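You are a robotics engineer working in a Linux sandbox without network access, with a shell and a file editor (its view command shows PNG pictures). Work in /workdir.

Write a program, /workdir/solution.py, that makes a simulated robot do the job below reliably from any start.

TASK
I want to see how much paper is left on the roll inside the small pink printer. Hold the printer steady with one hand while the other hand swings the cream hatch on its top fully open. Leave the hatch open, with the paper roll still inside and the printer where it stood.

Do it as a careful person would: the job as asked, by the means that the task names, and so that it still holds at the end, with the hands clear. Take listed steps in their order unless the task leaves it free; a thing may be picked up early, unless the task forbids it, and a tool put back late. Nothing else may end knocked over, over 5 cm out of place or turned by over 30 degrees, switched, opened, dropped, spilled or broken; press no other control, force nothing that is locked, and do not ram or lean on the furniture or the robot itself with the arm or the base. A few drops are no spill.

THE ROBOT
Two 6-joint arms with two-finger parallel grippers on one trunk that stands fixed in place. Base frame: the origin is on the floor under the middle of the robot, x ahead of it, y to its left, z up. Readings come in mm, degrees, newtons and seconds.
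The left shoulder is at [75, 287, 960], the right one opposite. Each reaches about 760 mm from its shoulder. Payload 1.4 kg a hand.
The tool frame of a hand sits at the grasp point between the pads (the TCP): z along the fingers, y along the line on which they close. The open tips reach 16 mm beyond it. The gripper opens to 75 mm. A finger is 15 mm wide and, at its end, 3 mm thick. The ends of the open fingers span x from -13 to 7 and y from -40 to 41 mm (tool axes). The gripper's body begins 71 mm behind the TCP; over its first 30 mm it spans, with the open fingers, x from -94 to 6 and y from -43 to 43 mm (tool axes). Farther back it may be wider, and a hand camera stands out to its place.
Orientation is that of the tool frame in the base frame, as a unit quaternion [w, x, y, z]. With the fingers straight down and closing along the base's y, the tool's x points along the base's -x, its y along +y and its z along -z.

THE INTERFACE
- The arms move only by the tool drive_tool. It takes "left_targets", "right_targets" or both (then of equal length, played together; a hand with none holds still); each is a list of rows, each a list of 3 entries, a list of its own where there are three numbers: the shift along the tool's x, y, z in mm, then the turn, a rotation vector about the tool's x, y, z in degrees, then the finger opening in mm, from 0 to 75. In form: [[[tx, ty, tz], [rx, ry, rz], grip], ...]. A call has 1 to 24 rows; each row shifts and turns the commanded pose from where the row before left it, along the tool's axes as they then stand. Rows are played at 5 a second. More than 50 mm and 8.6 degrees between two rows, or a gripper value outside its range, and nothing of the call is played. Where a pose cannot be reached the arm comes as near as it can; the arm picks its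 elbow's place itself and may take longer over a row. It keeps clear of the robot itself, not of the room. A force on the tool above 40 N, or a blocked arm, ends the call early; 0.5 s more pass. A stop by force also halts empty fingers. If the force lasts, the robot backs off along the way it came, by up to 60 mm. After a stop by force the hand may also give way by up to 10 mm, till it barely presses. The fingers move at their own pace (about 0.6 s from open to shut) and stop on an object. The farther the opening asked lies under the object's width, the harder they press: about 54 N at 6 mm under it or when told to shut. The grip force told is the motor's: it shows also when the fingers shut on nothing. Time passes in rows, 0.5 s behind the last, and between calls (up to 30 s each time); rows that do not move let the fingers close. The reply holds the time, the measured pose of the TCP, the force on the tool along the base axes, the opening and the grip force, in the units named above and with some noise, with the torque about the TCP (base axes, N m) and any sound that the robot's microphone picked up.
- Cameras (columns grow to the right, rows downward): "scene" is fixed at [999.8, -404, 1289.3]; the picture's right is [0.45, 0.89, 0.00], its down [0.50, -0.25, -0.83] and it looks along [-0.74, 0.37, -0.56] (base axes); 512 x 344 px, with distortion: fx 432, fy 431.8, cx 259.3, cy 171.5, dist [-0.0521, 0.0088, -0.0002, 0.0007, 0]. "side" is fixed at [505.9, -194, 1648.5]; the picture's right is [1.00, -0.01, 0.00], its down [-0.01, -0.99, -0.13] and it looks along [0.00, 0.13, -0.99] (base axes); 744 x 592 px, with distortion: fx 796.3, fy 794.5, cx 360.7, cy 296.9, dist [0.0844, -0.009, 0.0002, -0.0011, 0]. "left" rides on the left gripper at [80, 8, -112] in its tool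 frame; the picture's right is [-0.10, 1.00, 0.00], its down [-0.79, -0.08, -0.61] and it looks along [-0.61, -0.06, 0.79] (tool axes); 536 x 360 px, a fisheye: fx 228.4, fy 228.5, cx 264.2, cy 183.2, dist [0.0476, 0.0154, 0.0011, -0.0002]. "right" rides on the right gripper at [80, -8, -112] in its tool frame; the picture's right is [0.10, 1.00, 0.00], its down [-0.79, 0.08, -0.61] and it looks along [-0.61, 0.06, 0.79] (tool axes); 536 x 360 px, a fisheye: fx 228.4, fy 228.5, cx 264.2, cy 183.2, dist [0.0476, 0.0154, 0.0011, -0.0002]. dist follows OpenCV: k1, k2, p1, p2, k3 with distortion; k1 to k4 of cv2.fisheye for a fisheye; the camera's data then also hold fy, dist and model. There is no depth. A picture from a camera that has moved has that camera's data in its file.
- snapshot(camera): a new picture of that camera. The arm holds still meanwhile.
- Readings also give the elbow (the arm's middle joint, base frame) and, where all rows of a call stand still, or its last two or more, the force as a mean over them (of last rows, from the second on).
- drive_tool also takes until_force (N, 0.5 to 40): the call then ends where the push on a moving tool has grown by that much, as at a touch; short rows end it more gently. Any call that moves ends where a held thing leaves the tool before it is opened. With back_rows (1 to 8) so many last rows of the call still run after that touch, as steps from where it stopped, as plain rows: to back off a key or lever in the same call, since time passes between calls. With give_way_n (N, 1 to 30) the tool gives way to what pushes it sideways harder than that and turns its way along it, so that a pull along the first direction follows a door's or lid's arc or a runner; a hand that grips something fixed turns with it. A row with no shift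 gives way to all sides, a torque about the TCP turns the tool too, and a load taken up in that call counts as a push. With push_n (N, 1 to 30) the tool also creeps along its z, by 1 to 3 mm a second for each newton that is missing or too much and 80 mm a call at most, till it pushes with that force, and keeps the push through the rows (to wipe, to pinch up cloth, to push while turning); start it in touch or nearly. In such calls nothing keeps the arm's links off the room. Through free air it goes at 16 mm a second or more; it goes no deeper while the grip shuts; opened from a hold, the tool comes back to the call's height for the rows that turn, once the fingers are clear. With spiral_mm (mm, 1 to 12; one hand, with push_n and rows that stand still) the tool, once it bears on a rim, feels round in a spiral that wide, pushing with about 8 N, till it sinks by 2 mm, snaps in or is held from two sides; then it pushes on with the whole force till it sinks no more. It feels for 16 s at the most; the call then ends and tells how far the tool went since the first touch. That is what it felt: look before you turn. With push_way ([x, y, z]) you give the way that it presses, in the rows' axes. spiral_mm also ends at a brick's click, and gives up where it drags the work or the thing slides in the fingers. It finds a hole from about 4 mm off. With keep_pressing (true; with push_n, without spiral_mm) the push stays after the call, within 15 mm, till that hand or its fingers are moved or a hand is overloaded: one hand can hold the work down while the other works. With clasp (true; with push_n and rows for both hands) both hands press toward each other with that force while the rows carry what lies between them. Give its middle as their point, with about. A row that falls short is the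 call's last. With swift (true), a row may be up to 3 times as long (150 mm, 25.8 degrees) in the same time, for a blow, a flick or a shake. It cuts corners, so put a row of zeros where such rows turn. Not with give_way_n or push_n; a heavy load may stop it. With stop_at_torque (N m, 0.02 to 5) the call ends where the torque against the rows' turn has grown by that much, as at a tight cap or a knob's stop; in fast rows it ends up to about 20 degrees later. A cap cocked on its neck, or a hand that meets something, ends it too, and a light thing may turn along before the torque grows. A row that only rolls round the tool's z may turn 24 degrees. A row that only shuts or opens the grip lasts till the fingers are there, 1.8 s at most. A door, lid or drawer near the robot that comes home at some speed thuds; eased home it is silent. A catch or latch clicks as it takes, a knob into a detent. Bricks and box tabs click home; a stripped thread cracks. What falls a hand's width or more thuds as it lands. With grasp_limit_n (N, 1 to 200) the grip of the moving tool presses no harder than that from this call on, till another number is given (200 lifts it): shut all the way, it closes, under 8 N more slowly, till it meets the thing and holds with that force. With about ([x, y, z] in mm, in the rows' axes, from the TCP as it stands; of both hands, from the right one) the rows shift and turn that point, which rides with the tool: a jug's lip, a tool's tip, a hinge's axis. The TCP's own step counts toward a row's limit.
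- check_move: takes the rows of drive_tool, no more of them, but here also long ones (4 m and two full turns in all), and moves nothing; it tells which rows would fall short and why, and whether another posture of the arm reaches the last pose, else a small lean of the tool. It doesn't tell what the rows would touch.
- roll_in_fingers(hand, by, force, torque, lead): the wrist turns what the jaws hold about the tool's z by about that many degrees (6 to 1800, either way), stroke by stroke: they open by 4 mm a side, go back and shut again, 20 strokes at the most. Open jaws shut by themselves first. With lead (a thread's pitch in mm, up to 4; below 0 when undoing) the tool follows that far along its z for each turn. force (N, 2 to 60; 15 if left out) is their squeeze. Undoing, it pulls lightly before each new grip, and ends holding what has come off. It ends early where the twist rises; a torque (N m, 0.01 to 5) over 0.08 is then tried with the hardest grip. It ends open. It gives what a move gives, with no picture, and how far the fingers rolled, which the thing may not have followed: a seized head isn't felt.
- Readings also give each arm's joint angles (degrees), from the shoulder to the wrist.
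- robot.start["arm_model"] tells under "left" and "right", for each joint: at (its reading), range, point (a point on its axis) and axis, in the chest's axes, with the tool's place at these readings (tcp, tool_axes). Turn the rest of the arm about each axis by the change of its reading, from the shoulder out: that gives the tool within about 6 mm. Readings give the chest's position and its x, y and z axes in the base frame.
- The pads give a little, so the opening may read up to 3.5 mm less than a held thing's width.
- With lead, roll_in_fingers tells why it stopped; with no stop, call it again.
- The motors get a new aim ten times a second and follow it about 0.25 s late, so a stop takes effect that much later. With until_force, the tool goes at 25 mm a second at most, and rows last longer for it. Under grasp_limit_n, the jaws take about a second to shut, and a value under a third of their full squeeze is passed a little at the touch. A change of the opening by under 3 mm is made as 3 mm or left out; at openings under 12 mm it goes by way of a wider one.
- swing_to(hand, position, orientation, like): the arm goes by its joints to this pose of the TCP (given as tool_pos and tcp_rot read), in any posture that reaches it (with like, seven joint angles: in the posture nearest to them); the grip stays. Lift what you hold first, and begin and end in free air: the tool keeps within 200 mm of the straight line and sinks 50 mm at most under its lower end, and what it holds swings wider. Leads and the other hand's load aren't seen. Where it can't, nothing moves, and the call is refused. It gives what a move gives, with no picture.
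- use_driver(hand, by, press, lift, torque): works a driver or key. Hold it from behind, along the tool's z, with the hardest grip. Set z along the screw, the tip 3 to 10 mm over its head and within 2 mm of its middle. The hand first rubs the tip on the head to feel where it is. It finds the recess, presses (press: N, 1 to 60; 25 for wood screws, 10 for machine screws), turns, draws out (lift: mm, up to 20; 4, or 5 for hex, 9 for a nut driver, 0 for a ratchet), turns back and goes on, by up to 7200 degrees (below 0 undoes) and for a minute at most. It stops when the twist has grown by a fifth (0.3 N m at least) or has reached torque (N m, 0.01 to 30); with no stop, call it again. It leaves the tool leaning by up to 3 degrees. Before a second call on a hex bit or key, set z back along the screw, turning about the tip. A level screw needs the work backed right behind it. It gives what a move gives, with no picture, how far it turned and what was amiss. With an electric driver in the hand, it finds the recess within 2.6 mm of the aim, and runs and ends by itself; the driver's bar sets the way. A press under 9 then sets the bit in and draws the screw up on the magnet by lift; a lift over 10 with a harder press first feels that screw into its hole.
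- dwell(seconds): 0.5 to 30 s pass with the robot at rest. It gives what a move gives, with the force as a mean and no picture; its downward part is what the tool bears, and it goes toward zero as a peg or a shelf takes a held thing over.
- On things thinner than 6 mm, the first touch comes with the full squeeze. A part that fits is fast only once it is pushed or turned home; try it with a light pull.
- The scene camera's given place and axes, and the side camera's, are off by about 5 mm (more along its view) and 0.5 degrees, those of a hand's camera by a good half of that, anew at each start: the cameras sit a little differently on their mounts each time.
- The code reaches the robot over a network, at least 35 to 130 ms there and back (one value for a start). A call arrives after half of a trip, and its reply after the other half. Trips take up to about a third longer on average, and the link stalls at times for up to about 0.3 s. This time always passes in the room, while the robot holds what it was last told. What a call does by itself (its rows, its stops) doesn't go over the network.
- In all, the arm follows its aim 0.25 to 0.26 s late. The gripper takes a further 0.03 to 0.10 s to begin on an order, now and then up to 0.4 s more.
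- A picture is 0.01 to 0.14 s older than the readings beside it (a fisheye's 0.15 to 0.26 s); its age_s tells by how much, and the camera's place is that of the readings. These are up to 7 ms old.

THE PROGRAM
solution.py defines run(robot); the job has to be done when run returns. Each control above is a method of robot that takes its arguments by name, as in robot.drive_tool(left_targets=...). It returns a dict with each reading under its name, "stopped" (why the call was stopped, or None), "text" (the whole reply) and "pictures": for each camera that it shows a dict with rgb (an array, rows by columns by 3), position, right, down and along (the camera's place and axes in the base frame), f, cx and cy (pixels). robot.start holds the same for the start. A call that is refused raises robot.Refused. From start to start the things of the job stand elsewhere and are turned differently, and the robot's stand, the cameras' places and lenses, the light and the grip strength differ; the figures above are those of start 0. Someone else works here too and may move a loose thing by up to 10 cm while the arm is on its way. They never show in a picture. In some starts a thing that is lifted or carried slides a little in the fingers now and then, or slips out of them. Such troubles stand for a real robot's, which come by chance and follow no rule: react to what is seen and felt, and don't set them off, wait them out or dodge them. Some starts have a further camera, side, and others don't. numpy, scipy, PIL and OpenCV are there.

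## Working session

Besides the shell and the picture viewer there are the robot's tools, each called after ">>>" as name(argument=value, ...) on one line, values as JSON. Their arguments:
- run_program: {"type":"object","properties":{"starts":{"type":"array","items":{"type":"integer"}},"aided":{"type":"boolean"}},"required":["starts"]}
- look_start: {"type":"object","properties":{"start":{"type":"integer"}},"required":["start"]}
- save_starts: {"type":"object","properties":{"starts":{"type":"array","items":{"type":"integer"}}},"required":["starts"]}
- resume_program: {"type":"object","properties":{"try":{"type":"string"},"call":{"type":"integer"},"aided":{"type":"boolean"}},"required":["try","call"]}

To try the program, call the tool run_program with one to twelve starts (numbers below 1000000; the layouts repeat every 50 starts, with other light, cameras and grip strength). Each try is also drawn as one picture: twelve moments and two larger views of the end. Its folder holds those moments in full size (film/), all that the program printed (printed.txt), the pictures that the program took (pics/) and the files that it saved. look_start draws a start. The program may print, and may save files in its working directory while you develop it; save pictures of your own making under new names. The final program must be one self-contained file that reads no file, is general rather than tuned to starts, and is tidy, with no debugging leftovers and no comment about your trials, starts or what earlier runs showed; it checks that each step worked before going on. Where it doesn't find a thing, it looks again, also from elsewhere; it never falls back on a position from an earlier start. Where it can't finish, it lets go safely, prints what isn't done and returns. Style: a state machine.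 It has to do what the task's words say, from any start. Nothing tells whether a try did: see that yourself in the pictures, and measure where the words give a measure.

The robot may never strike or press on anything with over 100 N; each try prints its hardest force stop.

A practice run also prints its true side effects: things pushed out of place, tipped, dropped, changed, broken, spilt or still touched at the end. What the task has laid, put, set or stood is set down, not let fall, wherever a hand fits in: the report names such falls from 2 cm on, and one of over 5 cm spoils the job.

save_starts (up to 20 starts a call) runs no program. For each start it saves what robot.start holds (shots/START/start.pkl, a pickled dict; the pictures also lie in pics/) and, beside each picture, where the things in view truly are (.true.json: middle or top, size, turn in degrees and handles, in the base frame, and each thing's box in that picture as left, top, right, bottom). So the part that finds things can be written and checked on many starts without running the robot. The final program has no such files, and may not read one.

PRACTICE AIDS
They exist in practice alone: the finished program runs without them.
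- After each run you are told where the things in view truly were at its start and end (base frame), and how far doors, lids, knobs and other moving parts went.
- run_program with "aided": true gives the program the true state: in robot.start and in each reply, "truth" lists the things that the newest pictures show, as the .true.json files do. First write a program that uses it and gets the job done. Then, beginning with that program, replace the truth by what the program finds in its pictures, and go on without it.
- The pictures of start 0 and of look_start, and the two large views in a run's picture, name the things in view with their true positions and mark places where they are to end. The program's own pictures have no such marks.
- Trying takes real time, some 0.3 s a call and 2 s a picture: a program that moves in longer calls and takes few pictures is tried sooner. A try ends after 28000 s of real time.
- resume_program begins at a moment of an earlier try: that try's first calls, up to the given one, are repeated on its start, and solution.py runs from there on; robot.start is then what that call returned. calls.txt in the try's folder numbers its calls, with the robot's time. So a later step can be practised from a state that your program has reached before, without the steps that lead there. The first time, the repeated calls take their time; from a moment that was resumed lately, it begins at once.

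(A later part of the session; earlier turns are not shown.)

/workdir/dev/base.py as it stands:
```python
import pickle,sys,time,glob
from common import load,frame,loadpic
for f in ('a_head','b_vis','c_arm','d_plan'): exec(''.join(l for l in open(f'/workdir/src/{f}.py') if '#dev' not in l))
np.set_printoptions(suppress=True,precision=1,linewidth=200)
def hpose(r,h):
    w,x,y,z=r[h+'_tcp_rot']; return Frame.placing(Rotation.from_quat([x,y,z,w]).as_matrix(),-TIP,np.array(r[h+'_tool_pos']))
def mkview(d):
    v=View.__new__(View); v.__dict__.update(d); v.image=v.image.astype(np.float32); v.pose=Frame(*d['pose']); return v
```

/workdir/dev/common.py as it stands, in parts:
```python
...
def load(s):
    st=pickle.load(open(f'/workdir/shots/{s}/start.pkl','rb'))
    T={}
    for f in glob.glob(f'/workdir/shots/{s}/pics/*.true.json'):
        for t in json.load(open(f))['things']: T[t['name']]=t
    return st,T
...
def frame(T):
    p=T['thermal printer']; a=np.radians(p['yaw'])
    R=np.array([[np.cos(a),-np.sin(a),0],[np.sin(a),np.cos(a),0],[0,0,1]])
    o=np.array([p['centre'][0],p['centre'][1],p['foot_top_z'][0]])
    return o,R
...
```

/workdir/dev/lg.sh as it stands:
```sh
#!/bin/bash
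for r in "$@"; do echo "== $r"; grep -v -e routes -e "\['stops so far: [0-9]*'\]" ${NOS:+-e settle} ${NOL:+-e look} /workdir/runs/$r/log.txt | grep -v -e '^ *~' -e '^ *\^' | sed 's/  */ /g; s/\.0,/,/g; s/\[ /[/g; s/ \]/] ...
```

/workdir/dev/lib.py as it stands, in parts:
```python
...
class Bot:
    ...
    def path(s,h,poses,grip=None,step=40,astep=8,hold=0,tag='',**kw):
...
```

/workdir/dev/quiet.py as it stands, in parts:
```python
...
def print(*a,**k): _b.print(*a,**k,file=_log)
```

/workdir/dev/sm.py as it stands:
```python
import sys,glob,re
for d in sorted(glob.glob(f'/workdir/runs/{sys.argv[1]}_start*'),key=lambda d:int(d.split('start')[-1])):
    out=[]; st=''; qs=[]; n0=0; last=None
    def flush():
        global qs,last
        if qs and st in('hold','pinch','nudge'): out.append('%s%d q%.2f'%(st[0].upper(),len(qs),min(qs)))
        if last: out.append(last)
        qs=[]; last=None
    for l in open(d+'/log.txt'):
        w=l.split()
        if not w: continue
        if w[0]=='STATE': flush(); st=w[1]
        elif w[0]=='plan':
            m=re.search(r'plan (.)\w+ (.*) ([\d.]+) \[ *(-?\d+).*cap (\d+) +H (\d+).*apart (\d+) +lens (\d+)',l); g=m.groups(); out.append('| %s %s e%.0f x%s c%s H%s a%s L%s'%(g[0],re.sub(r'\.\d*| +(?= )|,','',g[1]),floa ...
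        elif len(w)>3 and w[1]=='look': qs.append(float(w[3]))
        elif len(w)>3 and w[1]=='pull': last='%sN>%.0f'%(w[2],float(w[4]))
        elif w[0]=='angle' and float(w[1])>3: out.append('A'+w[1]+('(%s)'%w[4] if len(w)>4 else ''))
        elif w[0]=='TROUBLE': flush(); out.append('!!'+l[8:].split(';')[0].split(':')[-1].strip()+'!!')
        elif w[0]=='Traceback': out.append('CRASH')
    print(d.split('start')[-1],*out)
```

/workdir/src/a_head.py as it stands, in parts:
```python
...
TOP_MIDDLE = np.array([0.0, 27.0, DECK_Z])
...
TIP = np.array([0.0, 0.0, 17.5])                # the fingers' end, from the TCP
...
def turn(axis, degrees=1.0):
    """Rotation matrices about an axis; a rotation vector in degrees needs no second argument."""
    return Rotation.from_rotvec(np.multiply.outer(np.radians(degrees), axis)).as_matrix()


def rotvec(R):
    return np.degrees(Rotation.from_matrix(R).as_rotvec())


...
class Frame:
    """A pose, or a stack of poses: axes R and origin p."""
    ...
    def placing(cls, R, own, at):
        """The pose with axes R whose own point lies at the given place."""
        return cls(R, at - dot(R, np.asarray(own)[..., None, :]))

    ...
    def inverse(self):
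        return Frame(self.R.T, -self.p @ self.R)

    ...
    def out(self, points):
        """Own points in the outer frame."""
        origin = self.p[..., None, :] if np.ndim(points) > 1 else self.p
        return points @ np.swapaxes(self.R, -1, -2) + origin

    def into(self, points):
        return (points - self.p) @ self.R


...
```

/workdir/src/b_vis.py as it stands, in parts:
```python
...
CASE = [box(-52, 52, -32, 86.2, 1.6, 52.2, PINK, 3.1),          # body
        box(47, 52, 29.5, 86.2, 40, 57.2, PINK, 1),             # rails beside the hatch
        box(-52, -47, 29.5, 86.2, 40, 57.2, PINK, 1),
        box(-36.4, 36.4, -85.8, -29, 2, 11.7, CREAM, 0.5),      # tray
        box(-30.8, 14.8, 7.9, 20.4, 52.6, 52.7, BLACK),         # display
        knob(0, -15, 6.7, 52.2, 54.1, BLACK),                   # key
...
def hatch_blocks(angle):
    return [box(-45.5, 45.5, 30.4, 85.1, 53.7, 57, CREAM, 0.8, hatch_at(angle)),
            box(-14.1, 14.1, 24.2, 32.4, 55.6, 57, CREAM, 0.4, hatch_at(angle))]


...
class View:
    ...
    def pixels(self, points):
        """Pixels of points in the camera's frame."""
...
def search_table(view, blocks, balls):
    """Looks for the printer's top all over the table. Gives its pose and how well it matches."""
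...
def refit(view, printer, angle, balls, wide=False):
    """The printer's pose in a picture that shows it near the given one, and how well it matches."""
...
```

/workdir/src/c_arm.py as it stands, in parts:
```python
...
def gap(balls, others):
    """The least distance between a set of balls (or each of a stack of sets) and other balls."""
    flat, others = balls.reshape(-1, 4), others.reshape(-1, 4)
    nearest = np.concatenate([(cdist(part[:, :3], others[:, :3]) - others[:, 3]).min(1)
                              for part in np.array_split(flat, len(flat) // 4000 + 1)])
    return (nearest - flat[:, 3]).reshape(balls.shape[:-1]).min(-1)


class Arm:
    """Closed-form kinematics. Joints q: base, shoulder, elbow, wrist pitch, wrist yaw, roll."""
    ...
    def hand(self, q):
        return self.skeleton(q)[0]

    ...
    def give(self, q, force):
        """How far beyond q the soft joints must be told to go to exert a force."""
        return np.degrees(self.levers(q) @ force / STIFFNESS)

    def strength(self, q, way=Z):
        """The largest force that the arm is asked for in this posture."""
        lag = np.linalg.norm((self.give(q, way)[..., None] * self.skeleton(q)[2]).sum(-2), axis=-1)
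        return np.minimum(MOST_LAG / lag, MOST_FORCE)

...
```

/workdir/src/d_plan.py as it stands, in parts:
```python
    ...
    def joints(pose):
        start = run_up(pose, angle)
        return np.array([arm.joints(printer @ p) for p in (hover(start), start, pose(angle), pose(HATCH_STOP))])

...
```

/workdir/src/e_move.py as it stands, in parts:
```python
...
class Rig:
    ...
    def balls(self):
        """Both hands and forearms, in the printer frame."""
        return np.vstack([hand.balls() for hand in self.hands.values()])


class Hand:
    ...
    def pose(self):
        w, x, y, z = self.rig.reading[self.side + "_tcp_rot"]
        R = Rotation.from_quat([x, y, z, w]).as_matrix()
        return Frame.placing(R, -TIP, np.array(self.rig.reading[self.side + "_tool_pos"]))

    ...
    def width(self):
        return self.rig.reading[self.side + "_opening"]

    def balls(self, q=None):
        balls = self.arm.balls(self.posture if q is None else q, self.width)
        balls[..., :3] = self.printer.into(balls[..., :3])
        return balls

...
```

>>> run_program(starts=[1,4,9,15,16,27,33,34], aided=true)

```text
start 1: the program ran to its end; ended at 147 s after 150 calls; force stops 0; side effects: none; picture: runs/016_start1/film.png
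truly, at the start (base frame, mm): thermal printer middle [568.0, -89.0, 778.0], turned -169.0 degrees; thermal printer lid middle [578.0, -145.0, 805.0], turned to -0.0 degrees (shut 0.0, open 105.0); thermal printer power switch middle [546.0, -75.0, 805.0], slid to 0.0 (shut 0.0, open 10.0); print key middle [565.0, -74.0, 802.0], slid to -0.0 (shut 0.0, open 2.0); thermal printer design dial middle [593.0, -71.0, 807.0], turned to -0.0 degrees (shut -45.0, open 45.0)
truly, at the end (base frame, mm): thermal printer middle [568.0, -88.0, 778.0], turned -168.0 degrees; thermal printer lid middle [588.0, -181.0, 831.0], turned to 105.0 degrees (shut 0.0, open 105.0); thermal printer power switch middle [546.0, -75.0, 805.0], slid to 0.0 (shut 0.0, open 10.0); paper roll middle [579.0, -141.0, 779.0], turned -169.0 degrees; print key middle [565.0, -74.0, 802.0], slid to -0.0 (shut 0.0, open 2.0); thermal printer design dial middle [593.0, -70.0, 807.0], turned to 0.0 degrees (shut -45.0, open 45.0)
truly, parts that move: thermal printer lid turns from 0 (shut) to 105 (open) degrees: -0 at the start, -0 to 105 on the way, 105 at the end; thermal printer power switch slides from 0 (shut) to 10 (open) mm: 0 at the start, 0 to 0 on the way, 0 at the end; print key slides from 0 (shut) to 2 (open) mm: -0 at the start, -0 to -0 on the way, -0 at the end; thermal printer design dial turns from -45 (shut) to 45 (open) degrees: -0 at the start, -0 to -0 on the way, 0 at the end; october page turns from 0 (shut) to 178 (open) degrees: -0 at the start, -0 to -0 on the way, -0 at the end
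Step unlatch failed: a move of the left arm ended early: stopped in row 2 (left hand): the held thing left the tool; the commanded pose is now the measured one.
Done: the hatch is fully open, the roll is inside and the printer is where it stood.

start 4: the program ran to its end; ended at 84 s after 93 calls; force stops 0; side effects: none; picture: runs/016_start4/film.png
truly, at the start (base frame, mm): thermal printer middle [586.0, -92.0, 778.0], turned 9.0 degrees; thermal printer lid middle [578.0, -35.0, 805.0], turned to -0.0 degrees (shut 0.0, open 105.0); thermal printer design dial middle [560.0, -109.0, 807.0], turned to -0.0 degrees (shut -45.0, open 45.0); print key middle [588.0, -107.0, 802.0], slid to -0.0 (shut 0.0, open 2.0); thermal printer power switch middle [607.0, -106.0, 805.0], slid to 0.0 (shut 0.0, open 10.0)
truly, at the end (base frame, mm): thermal printer middle [586.0, -92.0, 778.0], turned 9.0 degrees; thermal printer lid middle [572.0, 2.0, 831.0], turned to 105.0 degrees (shut 0.0, open 105.0); thermal printer design dial middle [560.0, -109.0, 807.0], turned to -0.0 degrees (shut -45.0, open 45.0); print key middle [588.0, -107.0, 802.0], slid to -0.0 (shut 0.0, open 2.0); thermal printer power switch middle [607.0, -106.0, 805.0], slid to 0.0 (shut 0.0, open 10.0); paper roll middle [578.0, -39.0, 779.0], turned 9.0 degrees
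truly, parts that move: thermal printer lid turns from 0 (shut) to 105 (open) degrees: -0 at the start, -0 to 105 on the way, 105 at the end; thermal printer design dial turns from -45 (shut) to 45 (open) degrees: -0 at the start, -0 to -0 on the way, -0 at the end; print key slides from 0 (shut) to 2 (open) mm: -0 at the start, -0 to -0 on the way, -0 at the end; thermal printer power switch slides from 0 (shut) to 10 (open) mm: 0 at the start, 0 to 0 on the way, 0 at the end; october page turns from 0 (shut) to 178 (open) degrees: -0 at the start, -0 to -0 on the way, -0 at the end; blank page turns from 0 (shut) to 178 (open) degrees: -0 at the start, -0 to -0 on the way, -0 at the end
Done: the hatch is fully open, the roll is inside and the printer is where it stood.

start 9: the program ran to its end; ended at 118 s after 95 calls; force stops 0; side effects: none; picture: runs/016_start9/film.png
truly, at the start (base frame, mm): thermal printer middle [550.0, 109.0, 778.0], turned -21.0 degrees; thermal printer lid middle [571.0, 162.0, 805.0], turned to -0.0 degrees (shut 0.0, open 105.0); thermal printer design dial middle [519.0, 107.0, 807.0], turned to -0.0 degrees (shut -45.0, open 45.0); print key middle [544.0, 95.0, 802.0], slid to -0.0 (shut 0.0, open 2.0); thermal printer power switch middle [561.0, 86.0, 805.0], slid to 0.0 (shut 0.0, open 10.0)
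truly, at the end (base frame, mm): thermal printer middle [551.0, 107.0, 778.0], turned -23.0 degrees; thermal printer lid middle [587.0, 195.0, 831.0], turned to 105.0 degrees (shut 0.0, open 105.0); thermal printer design dial middle [520.0, 106.0, 807.0], turned to 0.0 degrees (shut -45.0, open 45.0); print key middle [545.0, 93.0, 802.0], slid to -0.0 (shut 0.0, open 2.0); paper roll middle [572.0, 157.0, 779.0], turned -23.0 degrees; thermal printer power switch middle [562.0, 84.0, 805.0], slid to 0.0 (shut 0.0, open 10.0)
truly, parts that move: thermal printer lid turns from 0 (shut) to 105 (open) degrees: -0 at the start, -0 to 105 on the way, 105 at the end; thermal printer design dial turns from -45 (shut) to 45 (open) degrees: -0 at the start, -0 to -0 on the way, 0 at the end; print key slides from 0 (shut) to 2 (open) mm: -0 at the start, -0 to -0 on the way, -0 at the end; thermal printer power switch slides from 0 (shut) to 10 (open) mm: 0 at the start, 0 to 0 on the way, 0 at the end; october page turns from 0 (shut) to 178 (open) degrees: -0 at the start, -0 to -0 on the way, -0 at the end; blank page turns from 0 (shut) to 178 (open) degrees: -0 at the start, -0 to -0 on the way, -0 at the end; tracker page turns from 0 (shut) to 124 (open) degrees: -0.3 at the start, -0.3 to -0.3 on the way, -0.3 at the end; tracker page fold turns from 0 (shut) to 60 (open) degrees: 0 at the start, 0 to 0 on the way, 0 at the end
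Done: the hatch is fully open, the roll is inside and the printer is where it stood.

start 15: the program ran to its end; ended at 257 s after 218 calls; force stops 0; side effects: none; picture: runs/016_start15/film.png
truly, at the start (base frame, mm): thermal printer middle [591.0, 69.0, 778.0], turned -53.0 degrees; thermal printer lid middle [636.0, 103.0, 805.0], turned to -0.0 degrees (shut 0.0, open 105.0); thermal printer design dial middle [563.0, 83.0, 807.0], turned to -0.0 degrees (shut -45.0, open 45.0); print key middle [579.0, 60.0, 802.0], slid to -0.0 (shut 0.0, open 2.0); thermal printer power switch middle [589.0, 43.0, 805.0], slid to 0.0 (shut 0.0, open 10.0)
truly, at the end (base frame, mm): thermal printer middle [590.0, 69.0, 778.0], turned -53.0 degrees; thermal printer lid middle [667.0, 126.0, 831.0], turned to 104.9 degrees (shut 0.0, open 105.0); thermal printer design dial middle [563.0, 84.0, 807.0], turned to -0.0 degrees (shut -45.0, open 45.0); print key middle [578.0, 61.0, 802.0], slid to -0.0 (shut 0.0, open 2.0); thermal printer power switch middle [588.0, 44.0, 805.0], slid to 0.0 (shut 0.0, open 10.0); paper roll middle [634.0, 101.0, 779.0], turned -54.0 degrees
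truly, parts that move: thermal printer lid turns from 0 (shut) to 105 (open) degrees: -0 at the start, -0 to 105 on the way, 104.9 at the end; thermal printer design dial turns from -45 (shut) to 45 (open) degrees: -0 at the start, -0 to -0 on the way, -0 at the end; print key slides from 0 (shut) to 2 (open) mm: -0 at the start, -0 to -0 on the way, -0 at the end; thermal printer power switch slides from 0 (shut) to 10 (open) mm: 0 at the start, 0 to 0 on the way, 0 at the end; october page turns from 0 (shut) to 178 (open) degrees: -0 at the start, -0 to -0 on the way, -0 at the end; blank page turns from 0 (shut) to 178 (open) degrees: -0 at the start, -0 to -0 on the way, -0 at the end
Step hold failed: the right arm does not reach.
Step hold failed: a move of the right arm ended early: stopped in row 17 (right hand): the arm was blocked (hand on something outside); the commanded pose is now the measured one.
Step withdraw failed: a move of the right arm ended early: stopped in row 9 (right hand): the arm was blocked; the commanded pose is now the measured one.
Step pinch failed: the right arm does not reach.
Done: the hatch is fully open, the roll is inside and the printer is where it stood.

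start 16: the program ran to its end; ended at 85 s after 86 calls; force stops 0; side effects: none; picture: runs/016_start16/film.png
truly, at the start (base frame, mm): thermal printer middle [590.0, 126.0, 778.0], turned 99.0 degrees; thermal printer lid middle [533.0, 117.0, 805.0], turned to -0.0 degrees (shut 0.0, open 105.0); thermal printer power switch middle [604.0, 148.0, 805.0], slid to 0.0 (shut 0.0, open 10.0); print key middle [605.0, 129.0, 802.0], slid to -0.0 (shut 0.0, open 2.0); thermal printer design dial middle [607.0, 101.0, 807.0], turned to -0.0 degrees (shut -45.0, open 45.0)
truly, at the end (base frame, mm): thermal printer middle [590.0, 126.0, 778.0], turned 99.0 degrees; thermal printer lid middle [496.0, 111.0, 831.0], turned to 105.0 degrees (shut 0.0, open 105.0); paper roll middle [537.0, 117.0, 779.0], turned 99.0 degrees; thermal printer power switch middle [604.0, 148.0, 805.0], slid to 0.0 (shut 0.0, open 10.0); print key middle [605.0, 129.0, 802.0], slid to -0.0 (shut 0.0, open 2.0); thermal printer design dial middle [608.0, 101.0, 807.0], turned to 0.0 degrees (shut -45.0, open 45.0)
truly, parts that move: thermal printer lid turns from 0 (shut) to 105 (open) degrees: -0 at the start, -0 to 105 on the way, 105 at the end; thermal printer power switch slides from 0 (shut) to 10 (open) mm: 0 at the start, 0 to 0 on the way, 0 at the end; print key slides from 0 (shut) to 2 (open) mm: -0 at the start, -0 to -0 on the way, -0 at the end; thermal printer design dial turns from -45 (shut) to 45 (open) degrees: -0 at the start, -0 to -0 on the way, 0 at the end; october page turns from 0 (shut) to 178 (open) degrees: -0 at the start, -0 to -0 on the way, -0 at the end; blank page turns from 0 (shut) to 178 (open) degrees: -0 at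 the start, -0 to -0 on the way, -0 at the end
Done: the hatch is fully open, the roll is inside and the printer is where it stood.

start 27: the program ran to its end; ended at 113 s after 99 calls; force stops 0; side effects: none; picture: runs/016_start27/film.png
truly, at the start (base frame, mm): thermal printer middle [462.0, -181.0, 778.0], turned -17.0 degrees; thermal printer lid middle [479.0, -126.0, 805.0], turned to -0.0 degrees (shut 0.0, open 105.0); thermal printer design dial middle [431.0, -185.0, 807.0], turned to -0.0 degrees (shut -45.0, open 45.0); print key middle [457.0, -195.0, 802.0], slid to -0.0 (shut 0.0, open 2.0); thermal printer power switch middle [475.0, -203.0, 805.0], slid to 0.0 (shut 0.0, open 10.0)
truly, at the end (base frame, mm): thermal printer middle [462.0, -181.0, 778.0], turned -18.0 degrees; thermal printer lid middle [490.0, -90.0, 831.0], turned to 105.0 degrees (shut 0.0, open 105.0); thermal printer design dial middle [431.0, -185.0, 807.0], turned to 0.0 degrees (shut -45.0, open 45.0); print key middle [457.0, -195.0, 802.0], slid to -0.0 (shut 0.0, open 2.0); thermal printer power switch middle [475.0, -203.0, 805.0], slid to 0.0 (shut 0.0, open 10.0); paper roll middle [478.0, -130.0, 779.0], turned -18.0 degrees; striped planet sticker middle [671.0, 279.0, 766.0], turned -90.0 degrees
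truly, parts that move: thermal printer lid turns from 0 (shut) to 105 (open) degrees: -0 at the start, -0 to 105 on the way, 105 at the end; thermal printer design dial turns from -45 (shut) to 45 (open) degrees: -0 at the start, -0 to -0 on the way, 0 at the end; print key slides from 0 (shut) to 2 (open) mm: -0 at the start, -0 to -0 on the way, -0 at the end; thermal printer power switch slides from 0 (shut) to 10 (open) mm: 0 at the start, 0 to 0 on the way, 0 at the end
Step hold failed: a move of the left arm ended early: stopped in row 16 (left hand): the arm was blocked (hand on something outside); the commanded pose is now the measured one.
Done: the hatch is fully open, the roll is inside and the printer is where it stood.

start 33: the program ran to its end; ended at 71 s after 79 calls; force stops 0; side effects: none; picture: runs/016_start33/film.png
truly, at the start (base frame, mm): thermal printer middle [592.0, -92.0, 778.0], turned 39.0 degrees; thermal printer lid middle [556.0, -48.0, 805.0], turned to -0.0 degrees (shut 0.0, open 105.0); thermal printer design dial middle [578.0, -120.0, 807.0], turned to -0.0 degrees (shut -45.0, open 45.0); print key middle [601.0, -104.0, 802.0], slid to -0.0 (shut 0.0, open 2.0); thermal printer power switch middle [617.0, -93.0, 805.0], slid to 0.0 (shut 0.0, open 10.0)
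truly, at the end (base frame, mm): thermal printer middle [594.0, -92.0, 778.0], turned 37.0 degrees; thermal printer lid middle [536.0, -17.0, 831.0], turned to 105.0 degrees (shut 0.0, open 105.0); thermal printer design dial middle [579.0, -120.0, 807.0], turned to 0.0 degrees (shut -45.0, open 45.0); print key middle [603.0, -104.0, 802.0], slid to -0.0 (shut 0.0, open 2.0); paper roll middle [561.0, -49.0, 779.0], turned 37.0 degrees; thermal printer power switch middle [619.0, -94.0, 805.0], slid to 0.0 (shut 0.0, open 10.0)
truly, parts that move: thermal printer lid turns from 0 (shut) to 105 (open) degrees: -0 at the start, -0 to 105 on the way, 105 at the end; thermal printer design dial turns from -45 (shut) to 45 (open) degrees: -0 at the start, -0 to -0 on the way, 0 at the end; print key slides from 0 (shut) to 2 (open) mm: -0 at the start, -0 to -0 on the way, -0 at the end; thermal printer power switch slides from 0 (shut) to 10 (open) mm: 0 at the start, 0 to 0 on the way, 0 at the end; october page turns from 0 (shut) to 178 (open) degrees: -0 at the start, -0 to -0 on the way, -0 at the end; blank page turns from 0 (shut) to 178 (open) degrees: -0 at the start, -0 to -0 on the way, -0 at the end
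Done: the hatch is fully open, the roll is inside and the printer is where it stood.

start 34: the program ran to its end; ended at 100 s after 82 calls; force stops 0; side effects: none; picture: runs/016_start34/film.png
truly, at the start (base frame, mm): thermal printer middle [504.0, 20.0, 778.0], turned 28.0 degrees; thermal printer lid middle [477.0, 70.0, 805.0], turned to -0.0 degrees (shut 0.0, open 105.0); thermal printer design dial middle [486.0, -4.0, 807.0], turned to -0.0 degrees (shut -45.0, open 45.0); print key middle [511.0, 7.0, 802.0], slid to -0.0 (shut 0.0, open 2.0); thermal printer power switch middle [529.0, 14.0, 805.0], slid to 0.0 (shut 0.0, open 10.0); striped planet sticker middle [721.0, 329.0, 766.0], turned -90.0 degrees; coral sunburst sticker middle [719.0, 355.0, 766.0], turned -90.0 degrees; slim teal star sticker middle [740.0, 342.0, 766.0], turned -90.0 degrees
truly, at the end (base frame, mm): thermal printer middle [505.0, 20.0, 778.0], turned 28.0 degrees; thermal printer lid middle [460.0, 104.0, 831.0], turned to 105.0 degrees (shut 0.0, open 105.0); paper roll middle [479.0, 68.0, 779.0], turned 28.0 degrees; thermal printer design dial middle [486.0, -4.0, 807.0], turned to -0.0 degrees (shut -45.0, open 45.0); print key middle [512.0, 7.0, 802.0], slid to -0.0 (shut 0.0, open 2.0); thermal printer power switch middle [529.0, 14.0, 805.0], slid to 0.0 (shut 0.0, open 10.0)
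truly, parts that move: thermal printer lid turns from 0 (shut) to 105 (open) degrees: -0 at the start, -0 to 105 on the way, 105 at the end; thermal printer design dial turns from -45 (shut) to 45 (open) degrees: -0 at the start, -0 to -0 on the way, -0 at the end; print key slides from 0 (shut) to 2 (open) mm: -0 at the start, -0 to -0 on the way, -0 at the end; thermal printer power switch slides from 0 (shut) to 10 (open) mm: 0 at the start, 0 to 0 on the way, 0 at the end; october page turns from 0 (shut) to 178 (open) degrees: -0 at the start, -0 to -0 on the way, -0 at the end; blank page turns from 0 (shut) to 178 (open) degrees: -0 at the start, -0 to -0 on the way, -0 at the end
Step hold failed: the printer is not where it was seen.
Done: the hatch is fully open, the roll is inside and the printer is where it stood.
```

```bash
cd /workdir; python3 dev/sm.py 016
```

```text
1 | l 90 (62 70) e105 x33 c17 H30 a4 L113 H6 q0.69 P6 q0.44 16.0N>9 !!the held thing left the tool!! A55.0(55.2) | r [ 34 141 24 -47] e105 x35 c14 H18 a7 L101 H10 q0.71 N3 q0.80 A105.0(105.0)
4 | l -90 (56 56) e105 x3 c27 H30 a12 L119 H6 q0.76 P7 q0.71 20.5N>36 -9.0N>108 A105.0(105.0)
9 | r 90 (50 66) e105 x-36 c14 H19 a7 L110 H6 q0.58 P5 q0.43 14.5N>56 -4.0N>80 A80.0(80.3) | l [ -0 67 55 107] e105 x-37 c15 H25 a14 L108 H6 q0.67 N3 q0.83 A105.0(105.0)
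15 | l 90 (50 66) e105 x-35 c16 H28 a8 L91 H4 q0.64 !!the right arm does not reach!! | l 90 (56 64) e105 x-37 c15 H27 a8 L87 H5 q0.62 !!the arm was blocked (hand on something outside)!! | r 90 (50 66) e105 x-35 c14 H19 a7 L114 H6 q0.73 P5 q0.62 11.5N>46 -4.0N>50 !!the arm was blocked!! A35.0(35.9) | r 90 (43 69) e105 x-35 c14 H19 a18 L115 H6 q0.75 P5 q0.73 !!the right arm does not reach!! A35.0(35.6) | l 90 (43 69) e105 x38 c14 H27 a12 L82 H6 q0.58 P9 q0.71 -9.0N>110 A105.0(104.9)
16 | r -90 (50 50) e105 x27 c20 H29 a8 L112 H6 q0.84 P5 q0.62 22.0N>34 -9.0N>112 A105.0(105.0)
27 | r 90 (29 29) e105 x-38 c14 H27 a11 L114 H5 q0.81 !!the arm was blocked (hand on something outside)!! | r 90 (36 36) e105 x-39 c14 H28 a11 L114 H6 q0.86 P5 q0.74 20.5N>26 -9.0N>111 A105.0(105.0)
33 | l -90 (43 43) e105 x-39 c14 H24 a11 L117 H6 q0.77 P5 q0.84 19.0N>28 -9.0N>108 A105.0(105.0)
34 | l -90 (29 29) e105 x-36 c14 H19 a10 L117 H1 q0.76 !!the printer is not where it was seen!! | l -90 (36 36) e105 x-36 c13 H19 a11 L115 H6 q0.73 P5 q0.89 20.5N>27 -9.0N>111 A105.0(105.0)
```

```bash
cd /workdir; NOS=1 dev/lg.sh 016_start34 | sed -n 4,13p | cut -c1-130; NOS=1 dev/lg.sh 016_start15 | grep -v -e sight -e '!!' | awk '/plan right 90 \(50/{f=1} f{print; n++} n>27{exit}' | tail -19 | cut -c1-140; cd dev; cat > t.py <<'EOF'
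from base import *
import re
for s in (15,27):
    st,T=load(s); o,P=frame(T); pr=Frame(P,o); L=pickle.load(open(f'../runs/016_start{s}/log.pkl','rb')); R=L['reads']
    for n,row,h in re.findall(r"!! #(\d+) \['stopped in row (\d+) \((\w+)",open(f'../runs/016_start{s}/log.txt').read()):
        i=[k for k,r in R].index(int(n)); arm=Arm(st,h); print(s,n,row,h)
        for k,r in R[i-2:i+1]:
            p=hpose(r,h); q=arm.joints(p); print('  ',k,r['clock'],q,pr.into(p.p),r[h+'_force'],r[h+'_opening'])
        q=arm.joints(hpose(R[i-1][1],h)); F=arm.strength(q); c=q-arm.give(q,F*Z); a,b=arm.hand(q),arm.hand(c)
        print('   F %.1f'%F,c-q,'pos %.0f'%np.linalg.norm(a.out(-TIP)-b.out(-TIP)),'rot %.1f'%np.linalg.norm(rotvec(a.R.T@b.R)))
EOF
python3 t.py
```

```text
 sight scene 0.82 [499.2 43.1 792.3] [-0.3 -0.4 28.9]
 sight side 0.92 [495.8 45.6 794.4] [0.2 0.1 28.1]
 sight left 0.91 [480.3 36.2 790.3] [0.2 1.8 25.4]
 sight right 0.89 [509.9 44.2 821.5] [-1. -4.3 27.4]
 angle 0.5 False lid -0.0 d [0 0 0] 0 0
STATE choose
 plan left -90 (29, 29) 105.0 [-36. 6. 33. 57. -82.] cap 14 H 19 clear 8 room 35 slack 231 margin 17 apart 10 lens 117
STATE hold
 #8 look r 0.76 d [-3. 17.8 36.3] 5 toe [-44.8 -26.4 97.]
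TROUBLE the printer is not where it was seen
 #60 look r 0.76 d [5.6 2.6 -6.5] 5 toe [-5.1 -9.1 125.8]
 #62 look r 0.69 d [4.5 0.3 2.7] 1 toe [-6.6 13.8 89.7]
 #64 look r 0.62 d [-0.6 1.6 -0.6] 0 toe [-2.2 17.7 74.6]
 #66 look r 0.76 d [0.4 1.4 1.2] 0 toe [-0.7 23.2 56.8]
 #72 look r 0.76 d [-0.8 0.3 0.2] 0 toe [1. 26. 52.5]
STATE unlatch
 #80 pull 11.5 ang 45.7 r 63.1 x -1.4 F [0. -1. 6.] w 27.2 | H [-0. -0. -18.] lid 42.5 d [-1 -1 1] 0 0
 #81 look l 0.61 d [-0. -0.1 0.1] 0 toe [-33.2 7.4 53.1]
STATE swing
 #84 pull -4.0 ang 49.8 r 48.4 x -4.2 F [0. 5. 3.] w 27.2 | H [-1. -1. -18.] lid 62.2 d [-1 -1 0] 0 0
STATE withdraw
TROUBLE a move of the right arm ended early: stopped in row 9 (right hand): the arm was blocked; the commanded pose is now the measured one
STATE withdraw
STATE survey
 angle 35.0 False lid 35.9 d [-1 -1 0] 0 0
STATE choose
 plan right 90 (43, 69) 105.0 [-35. 8. 32. 58. -83.] cap 14 H 19 clear 8 room 34 slack 203 margin 39 apart 18 lens 115
STATE hold
 #101 look l 0.75 d [9.2 2.1 2.2] 4 toe [-60.6 -11.2 122.2]
15 36 17 right
   33 49.8 [  52.1   83.7   24.5   15.6  -51.4 -232.5] [-32.   16.2  48.2] [4.5, 5.1, 0.0] 0.0
   34 50.6 [  52.    83.3   25.    15.9  -51.3 -232.2] [-31.7  15.2  48.1] [3.4, 4.8, 0.3] 0.0
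   36 55.4 [  52.2   83.2   25.4   15.3  -52.5 -233.7] [-30.9  13.3  51.7] [-2.0, -2.4, 1.4] 0.0
   F 26.9 [ 0.  12.   6.9 18.3 14.3  6.3] pos 240 rot 35.9
15 87 9 right
   85 110.5 [  34.3   77.5    9.9   36.2    1.9 -179. ] [ 2.7 73.5 99.4] [-6.3, -3.6, 0.2] 27.2
   86 111.8 [  34.2   77.3   10.3   36.5    1.9 -179.1] [ 3.  71.5 97.5] [-2.4, -1.2, 1.5] 40.2
   87 114.7 [  34.1   54.9   46.7   26.3    1.9 -179.2] [  2.   13.  118.9] [-7.8, -4.7, -2.5] 40.2
   F 18.7 [ 0.   9.4  5.9 20.2 -0.4 -0.1] pos 222 rot 35.5
27 19 16 left
   16 24.4 [-65.8  62.8  65.8   0.4  46.2 249. ] [-24.8  15.2  53.2] [0.2, -3.1, 0.7] 0.0
   17 25.2 [-65.8  62.9  66.1   0.2  46.2 249.1] [-25.4  16.4  51. ] [-2.2, 1.6, 3.8] 0.0
   19 29.7 [-65.9  62.6  67.3  -1.9  47.5 249. ] [-26.8  20.1  53.6] [-2.0, 4.8, 2.0] 0.0
   F 27.0 [  0.   10.7   6.2  19.  -15.7  -6. ] pos 217 rot 36.0
```

```bash
cd /workdir/dev; cat > t.py <<'EOF'
from base import *
import base,re
for d in sorted(glob.glob('../runs/01[56]_*')):
    s=int(d.split('start')[-1]); st,T=load(s); L=pickle.load(open(d+'/log.pkl','rb')); R=L['reads']
    for h in ('left','right'):
        arm=Arm(st,h)
        for (k0,r0),(k,r) in zip(R,R[1:]):
            if r[h+'_force'][2]-r0[h+'_force'][2]>11 and r[h+'_opening']<1 and k<60:
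                q=arm.joints(hpose(r0,h)); F=arm.strength(q); c=q-arm.give(q,F*Z); a,b=hpose(r,h),arm.hand(c)
                print(d[8:],h[0],k,'F %.1f'%F,c-arm.joints(a),'pos %.0f'%np.linalg.norm(a.out(-TIP)-b.out(-TIP)),'rot %.1f'%np.linalg.norm(rotvec(a.R.T@b.R)),'nom %.1f'%np.linalg.norm(rotvec(arm.hand(q).R.T@b.R)))
EOF
python3 t.py
```

```text
015_start1 r 22 F 28.4 [-0.2  8.3  5.1 20.8 12.7  5.1] pos 174 rot 33.6 nom 36.0
015_start11 l 17 F 20.7 [ 0.3  6.7  4.2 23.3 -4.4 -4.3] pos 178 rot 33.5 nom 35.7
015_start19 l 17 F 18.4 [ 0.3  6.5  4.5 21.7  2.4  4. ] pos 185 rot 33.2 nom 35.6
016_start1 r 18 F 28.9 [-0.2  8.6  5.4 20.1 12.9  5. ] pos 175 rot 33.5 nom 36.0
016_start15 l 57 F 19.5 [ 0.2  7.1  4.5 21.6  3.7  4. ] pos 188 rot 33.3 nom 35.6
016_start16 l 18 F 28.4 [ 0.   8.8  6.5 17.5 14.3  6.2] pos 187 rot 32.8 nom 36.0
016_start27 l 42 F 27.5 [ -0.1  10.1   6.4  16.1 -16.1  -5.5] pos 205 rot 33.5 nom 36.0
016_start33 r 17 F 24.6 [-0.1  8.2  4.5 21.4 -9.6 -4.4] pos 181 rot 33.6 nom 35.9
016_start34 r 25 F 17.7 [-0.4  5.7  4.2 21.2 -1.8  3.9] pos 171 rot 32.9 nom 35.4
016_start4 r 18 F 30.0 [  0.2  10.4   6.3  11.4 -18.8  -5.4] pos 192 rot 31.7 nom 34.0
016_start9 l 17 F 18.7 [ 0.   5.7  4.  21.  -2.8  4.2] pos 165 rot 33.0 nom 35.4
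```

```bash
cd /workdir/dev; ls ../runs/016_start15/film | tr '\n' ' '; cat > t.py <<'EOF'
from base import *
st,T=load(15); o,P=frame(T); pr=Frame(P,o)
L=pickle.load(open('../runs/016_start15/log.pkl','rb'))
own={h:[Frame(*v['printer']) for v in L['views'] if v['cam']==h and v['n']<83][-1] for h in ('left','right')}; A={h:Arm(st,h) for h in own}
for n,r in L['reads']:
    if 72<n<92:
        B={}
        for h in own:
            b=A[h].balls(A[h].joints(hpose(r,h)),r[h+'_opening']); b[:,:3]=own[h].into(b[:,:3]); B[h]=b
        h='right'; p=hpose(r,h); print(n,r['clock'],A[h].joints(p),own[h].into(p.p),r[h+'_opening'],'gap %.0f'%gap(B['left'],B['right']),own['left'].into(hpose(r,'left').p))
ims=[]
for v in L['views']:
    if v['cam']=='scene' and 75<v['n']<100:
        view=mkview(v['view']); c=view.pixels(view.pose.into(pr.out(np.array([0,20,110.])))).astype(int)
        ims.append(cv2.resize(cv2.getRectSubPix(v['view']['image'],(150,150),tuple(map(float,c))),None,fx=2.6,fy=2.6,interpolation=cv2.INTER_CUBIC))
cv2.imwrite('t.png',np.hstack(ims)[...,::-1])
EOF
python3 t.py
```

```text
00_0s.png 01_30s.png 02_55s.png 03_77s.png 04_102s.png 05_123s.png 06_159s.png 07_193s.png 08_232s.png 09_236s.png 10_239s.png 11_257s.png 73 97.8 [  34.    72.8   24.5   36.2    1.6 -179.4] [-0.6 30.5 57.9] 27.2 gap 25 [-41.6   8.2  42.3]
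74 99.4 [  33.9   72.9   24.    36.4    1.8 -179.3] [-1.  31.3 59.4] 27.2 gap 25 [-41.6   8.1  42.3]
75 100.6 [  34.    73.1   23.6   36.5    1.7 -179.2] [-1.3 32.  60.3] 27.2 gap 25 [-41.6   8.1  42.3]
76 101.8 [  34.    73.3   23.    36.8    1.8 -179.3] [-1.5 32.6 60.9] 27.2 gap 25 [-41.5   8.   42.4]
77 102.9 [  34.    73.1   23.4   36.5    1.8 -179.2] [-1.3 32.7 61.3] 27.2 gap 25 [-41.5   8.   42.4]
78 104.1 [  34.    72.9   23.8   36.     1.7 -179.2] [-1.2 33.3 61.8] 27.2 gap 25 [-41.6   8.   42.4]
79 105.3 [  33.9   71.    22.1   34.3    1.9 -179.1] [ -2.1  47.9 102.6] 27.2 gap 36 [-41.5   7.7  42.4]
82 107.0 [  34.1   71.    22.4   34.6    1.9 -179.1] [ -4.4  46.2 100.1] 27.2 gap 33 [-41.4   7.8  42.4]
83 109.2 [  34.2   78.5    9.9   38.3    1.9 -179. ] [-5.  60.3 93.9] 27.2 gap 29 [-41.4   7.9  42.3]
85 110.5 [  34.3   77.5    9.9   36.2    1.9 -179. ] [ -6.1  68.  112.8] 27.2 gap 37 [-41.4   7.9  42.2]
86 111.8 [  34.2   77.3   10.3   36.5    1.9 -179.1] [ -5.6  66.2 110.7] 40.2 gap 36 [-41.4   7.9  42.2]
87 114.7 [  34.1   54.9   46.7   26.3    1.9 -179.2] [ -4.8   6.5 128.4] 40.2 gap 37 [-35.   10.2  57.9]
88 115.5 [  34.1   54.9   45.9   26.4    1.8 -179.2] [ -4.7   9.1 133.8] 40.2 gap 40 [-37.5   9.1  53. ]
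89 117.5 [  33.8   40.2   58.4   27.7    2.  -179.2] [ -3.8 -36.  192.5] 40.2 gap 74 [-37.4   9.2  53. ]
90 120.5 [   0.4  -13.1   96.1   75.     0.7 -179.4] [ 139.9 -438.6  227.8] 40.2 gap 367 [-37.4   9.2  53. ]
91 121.2 [   0.4  -13.1   96.1   75.     0.7 -179.4] [ 139.9 -438.7  227.8] 40.2 gap 366 [-36.4   9.4  54.2]
```

View /workdir/dev/t.png

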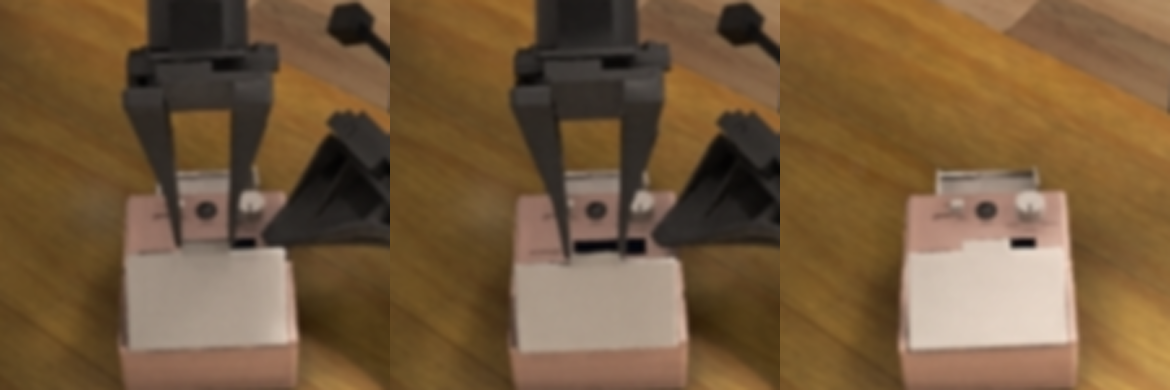

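```bash
cd /workdir/dev; cat > t.py <<'EOF'
from base import *
for run,s,h,a,b in (('016_start15',15,'right',77,90),('015_start1',1,'left',52,62),('016_start9',9,'right',44,56)):
    st,T=load(s); L=pickle.load(open(f'../runs/{run}/log.pkl','rb')); arm=Arm(st,h); print(run,np.array(st['arm_model'][h]['range'])[[1,3]].ravel())
    for n,r in L['reads']:
        if a<n<b: print(n,r['clock'],arm.joints(hpose(r,h))[1:4],np.array(r[h+'_joint angles'])[[1,3,4]],r[h+'_force'])
EOF
python3 t.py
```

```text
016_start15 [-88. 118.   2. 175.]
78 104.1 [72.9 23.8 36. ] [73.1 37.3 22.5] [-0.3, 1.1, -10.1]
79 105.3 [71.  22.1 34.3] [71.1 35.7 20.6] [9.3, 7.8, -7.7]
82 107.0 [71.  22.4 34.6] [71.1 36.  20.9] [4.5, 3.7, -1.0]
83 109.2 [78.5  9.9 38.3] [79.  22.5 25.3] [-3.3, -2.3, -1.7]
85 110.5 [77.5  9.9 36.2] [77.6 23.4 22.6] [-6.3, -3.6, 0.2]
86 111.8 [77.3 10.3 36.5] [77.5 23.6 23.1] [-2.4, -1.2, 1.5]
87 114.7 [54.9 46.7 26.3] [54.9 60.3 12.6] [-7.8, -4.7, -2.5]
88 115.5 [54.9 45.9 26.4] [54.9 59.6 12.6] [-4.9, -5.3, -1.9]
89 117.5 [40.2 58.4 27.7] [40.3 72.1 14.1] [10.3, 6.9, 1.2]
015_start1 [-88. 118.   2. 175.]
53 49.6 [67.4 31.3 17.1] [67.5 44.8  3.5] [3.6, -0.4, -2.6]
55 51.0 [72.7 22.2 18.8] [72.8 35.8  5.2] [-12.9, 11.2, 0.0]
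57 51.7 [74.1 19.9 18.9] [74.5 32.9  5.7] [-11.1, 11.1, 0.8]
59 53.0 [77.2 12.6 20.3] [77.2 26.5  6.4] [-1.6, 3.8, 1.3]
61 55.7 [54.7 32.6 36.2] [54.8 46.2 22.5] [5.9, -2.0, 2.5]
016_start9 [-88. 118.   2. 175.]
45 46.7 [65.9 30.1 29.4] [65.9 43.8 15.7] [6.5, 4.2, -1.7]
46 48.8 [73.8 15.5 31.8] [73.7 29.4 17.9] [-9.7, -7.9, -1.4]
48 49.9 [73.9 15.5 31.5] [74.  29.  17.8] [7.0, 4.9, 0.3]
49 52.1 [73.7 15.8 31.3] [74.  29.1 17.8] [3.1, 2.3, 0.1]
50 54.1 [53.8 44.6 24.1] [53.8 58.4 10.3] [10.7, 8.0, 0.1]
51 57.5 [-12.2  95.3  76.7] [-12.2 109.1  62.9] [4.8, 0.2, 3.4]
52 59.8 [-12.2  95.5  76.7] [-12.2 109.3  62.9] [2.5, 1.4, 1.2]
53 61.4 [-12.2  95.5  76.7] [-12.2 109.3  62.9] [2.5, 0.3, 1.3]
54 65.0 [-12.3  95.6  76.7] [-12.2 109.3  62.9] [1.5, 0.5, 1.1]
```

```bash
cd /workdir/dev; cat > tcal.py <<'EOF'
from base import *
import os
from scipy.optimize import least_squares
if not os.path.exists('cal.pkl'):
    D=[]
    for d in sorted(glob.glob('../runs/016_*')):
        s=int(d.split('start')[-1]); st,T=load(s); L=pickle.load(open(d+'/log.pkl','rb')); V=L['views']; o,P=frame(T)
        sv=mkview(V[0]['view']); W=search_table(sv,CASE+hatch_blocks(0),np.zeros((0,4)))[0]
        for h in ('left','right'):
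            arm=Arm(st,h); vs=[v for v in V if v['cam']==h]; rec=[]
            near=[v for v in vs if W.into(v['view']['pose'][1])[2]<290 and np.linalg.norm(W.into(v['view']['pose'][1]))<330]
            for v in (vs[0],near[0]):
                r=[r for n,r in L['reads'] if n<v['n']][-1]; view=mkview(v['view']); p,q=refit(view,W,v['angle'],v['balls'],True)
                rec.append((arm.joints(hpose(r,h)),(view.pose.R,view.pose.p),(p.R,p.p)))
            D.append((s,h,(P,o),(W.R,W.p),sv.pose.p,rec))
    pickle.dump(D,open('cal.pkl','wb'))
D=pickle.load(open('cal.pkl','rb')); st,_=load(0)
def level(W,eye):
    m=W.out(TOP_MIDDLE); m=eye+(m-eye)*(802-eye[2])/(m[2]-eye[2]); return Frame.placing(turn(Z,np.degrees(np.arctan2(W.R[1,0],W.R[0,0]))),TOP_MIDDLE,m)
E=[]
for s,h,T,W,eye,rec in D:
    arm=Arm(st,h); T,W=Frame(*T),Frame(*W); Wl=level(W,eye); (q0,c0,p0),(q1,c1,p1)=rec; c0,p0,p1=Frame(*c0),Frame(*p0),Frame(*p1)
    pred=lambda q,d:arm.hand(q)@arm.hand(q+d).inverse()@Wl
    def res(d):
        p=pred(q0,d); return np.r_[d/np.array([1,1,1,3,3,3]),(p.out(TOP_MIDDLE)-p0.out(TOP_MIDDLE))/8,rotvec(p.R@p0.R.T)/1.0]
    d=least_squares(res,np.zeros(6)).x; m=lambda a,b:np.linalg.norm(a.out(TOP_MIDDLE)-b.out(TOP_MIDDLE)); ang=lambda a,b:np.linalg.norm(rotvec(a.R@b.R.T))
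    e=[m(W,T),m(Wl,T),m(W,p1),m(Wl,p1),m(pred(q1,d),p1),ang(Wl,p1),ang(pred(q1,d),p1)]; E.append(e); print(s,h[0],np.array(e),d)
print(np.sqrt(np.mean(np.square(E),0)))
EOF
python3 tcal.py
```

```text
1 l [ 9.   6.8 26.  24.4 26.   4.9  1.3] [-0.4  0.2  0.2  3.2 -1.7  6.8]
1 r [ 9.   6.8 12.  10.2  3.5  5.5  1.3] [-0.6  0.   0.   1.6 -0.3  5. ]
15 l [ 9.3  4.9 10.6 10.3 10.6  2.9  1.1] [-0.1 -0.5 -0.4  0.3  0.4  1.8]
15 r [ 9.3  4.9 12.9 14.5 12.8  2.5  1.4] [-0.1 -0.7 -0.2 -1.6  2.3 -1.5]
16 l [ 9.2  2.4 21.8 13.  10.2  3.8  1.5] [-0.3  0.6  0.1  2.5  1.3  1.3]
16 r [ 9.2  2.4 10.4  6.3 11.5  2.2  1.5] [ 0.2 -0.4 -0.3 -0.2 -0.5 -1.1]
27 l [ 8.1  7.7 21.1 20.9 24.   5.4  2.1] [ 0.3 -0.5 -0.6 -2.3 -1.7  0.5]
27 r [ 8.1  7.7 16.7 16.2 11.6  4.5  1.4] [-0.1  0.1  0.3  3.   1.   1.5]
33 l [ 6.2  6.6 14.6 16.  10.1  2.4  1.1] [ 0.2 -0.4 -0.1  1.2  1.   0. ]
33 r [ 6.2  6.6 15.7 13.3 19.5  5.3  1.9] [ 0.4 -1.3 -0.6 -0.3 -1.2 -1.5]
34 l [12.4 12.7  7.1  8.9  5.9  3.2  0.7] [ 0.3 -0.4 -0.3 -0.9  1.  -2.6]
34 r [12.4 12.7 40.3 32.4 26.7  5.1  2.3] [ 0.1  1.2  0.4  1.4 -0.  -0.2]
4 l [ 9.2  5.6 15.8 11.7 11.3  3.5  1. ] [-0.5 -0.1 -0.1  1.4  0.9  3.1]
4 r [ 9.2  5.6 13.3  9.2 12.8  1.7  0.7] [-0.   0.3  0.   0.5  1.2 -1.6]
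9 l [12.5 10.1 16.6 13.   5.8  1.9  0.8] [ 0.2 -0.2 -0.1  2.  -1.1 -0.8]
9 r [12.5 10.1 22.6 20.  16.3  1.8  0.8] [-0.3 -0.5 -0.2  1.7  1.3  0.3]
[ 9.7  7.7 19.  16.3 15.3  3.8  1.4]
```

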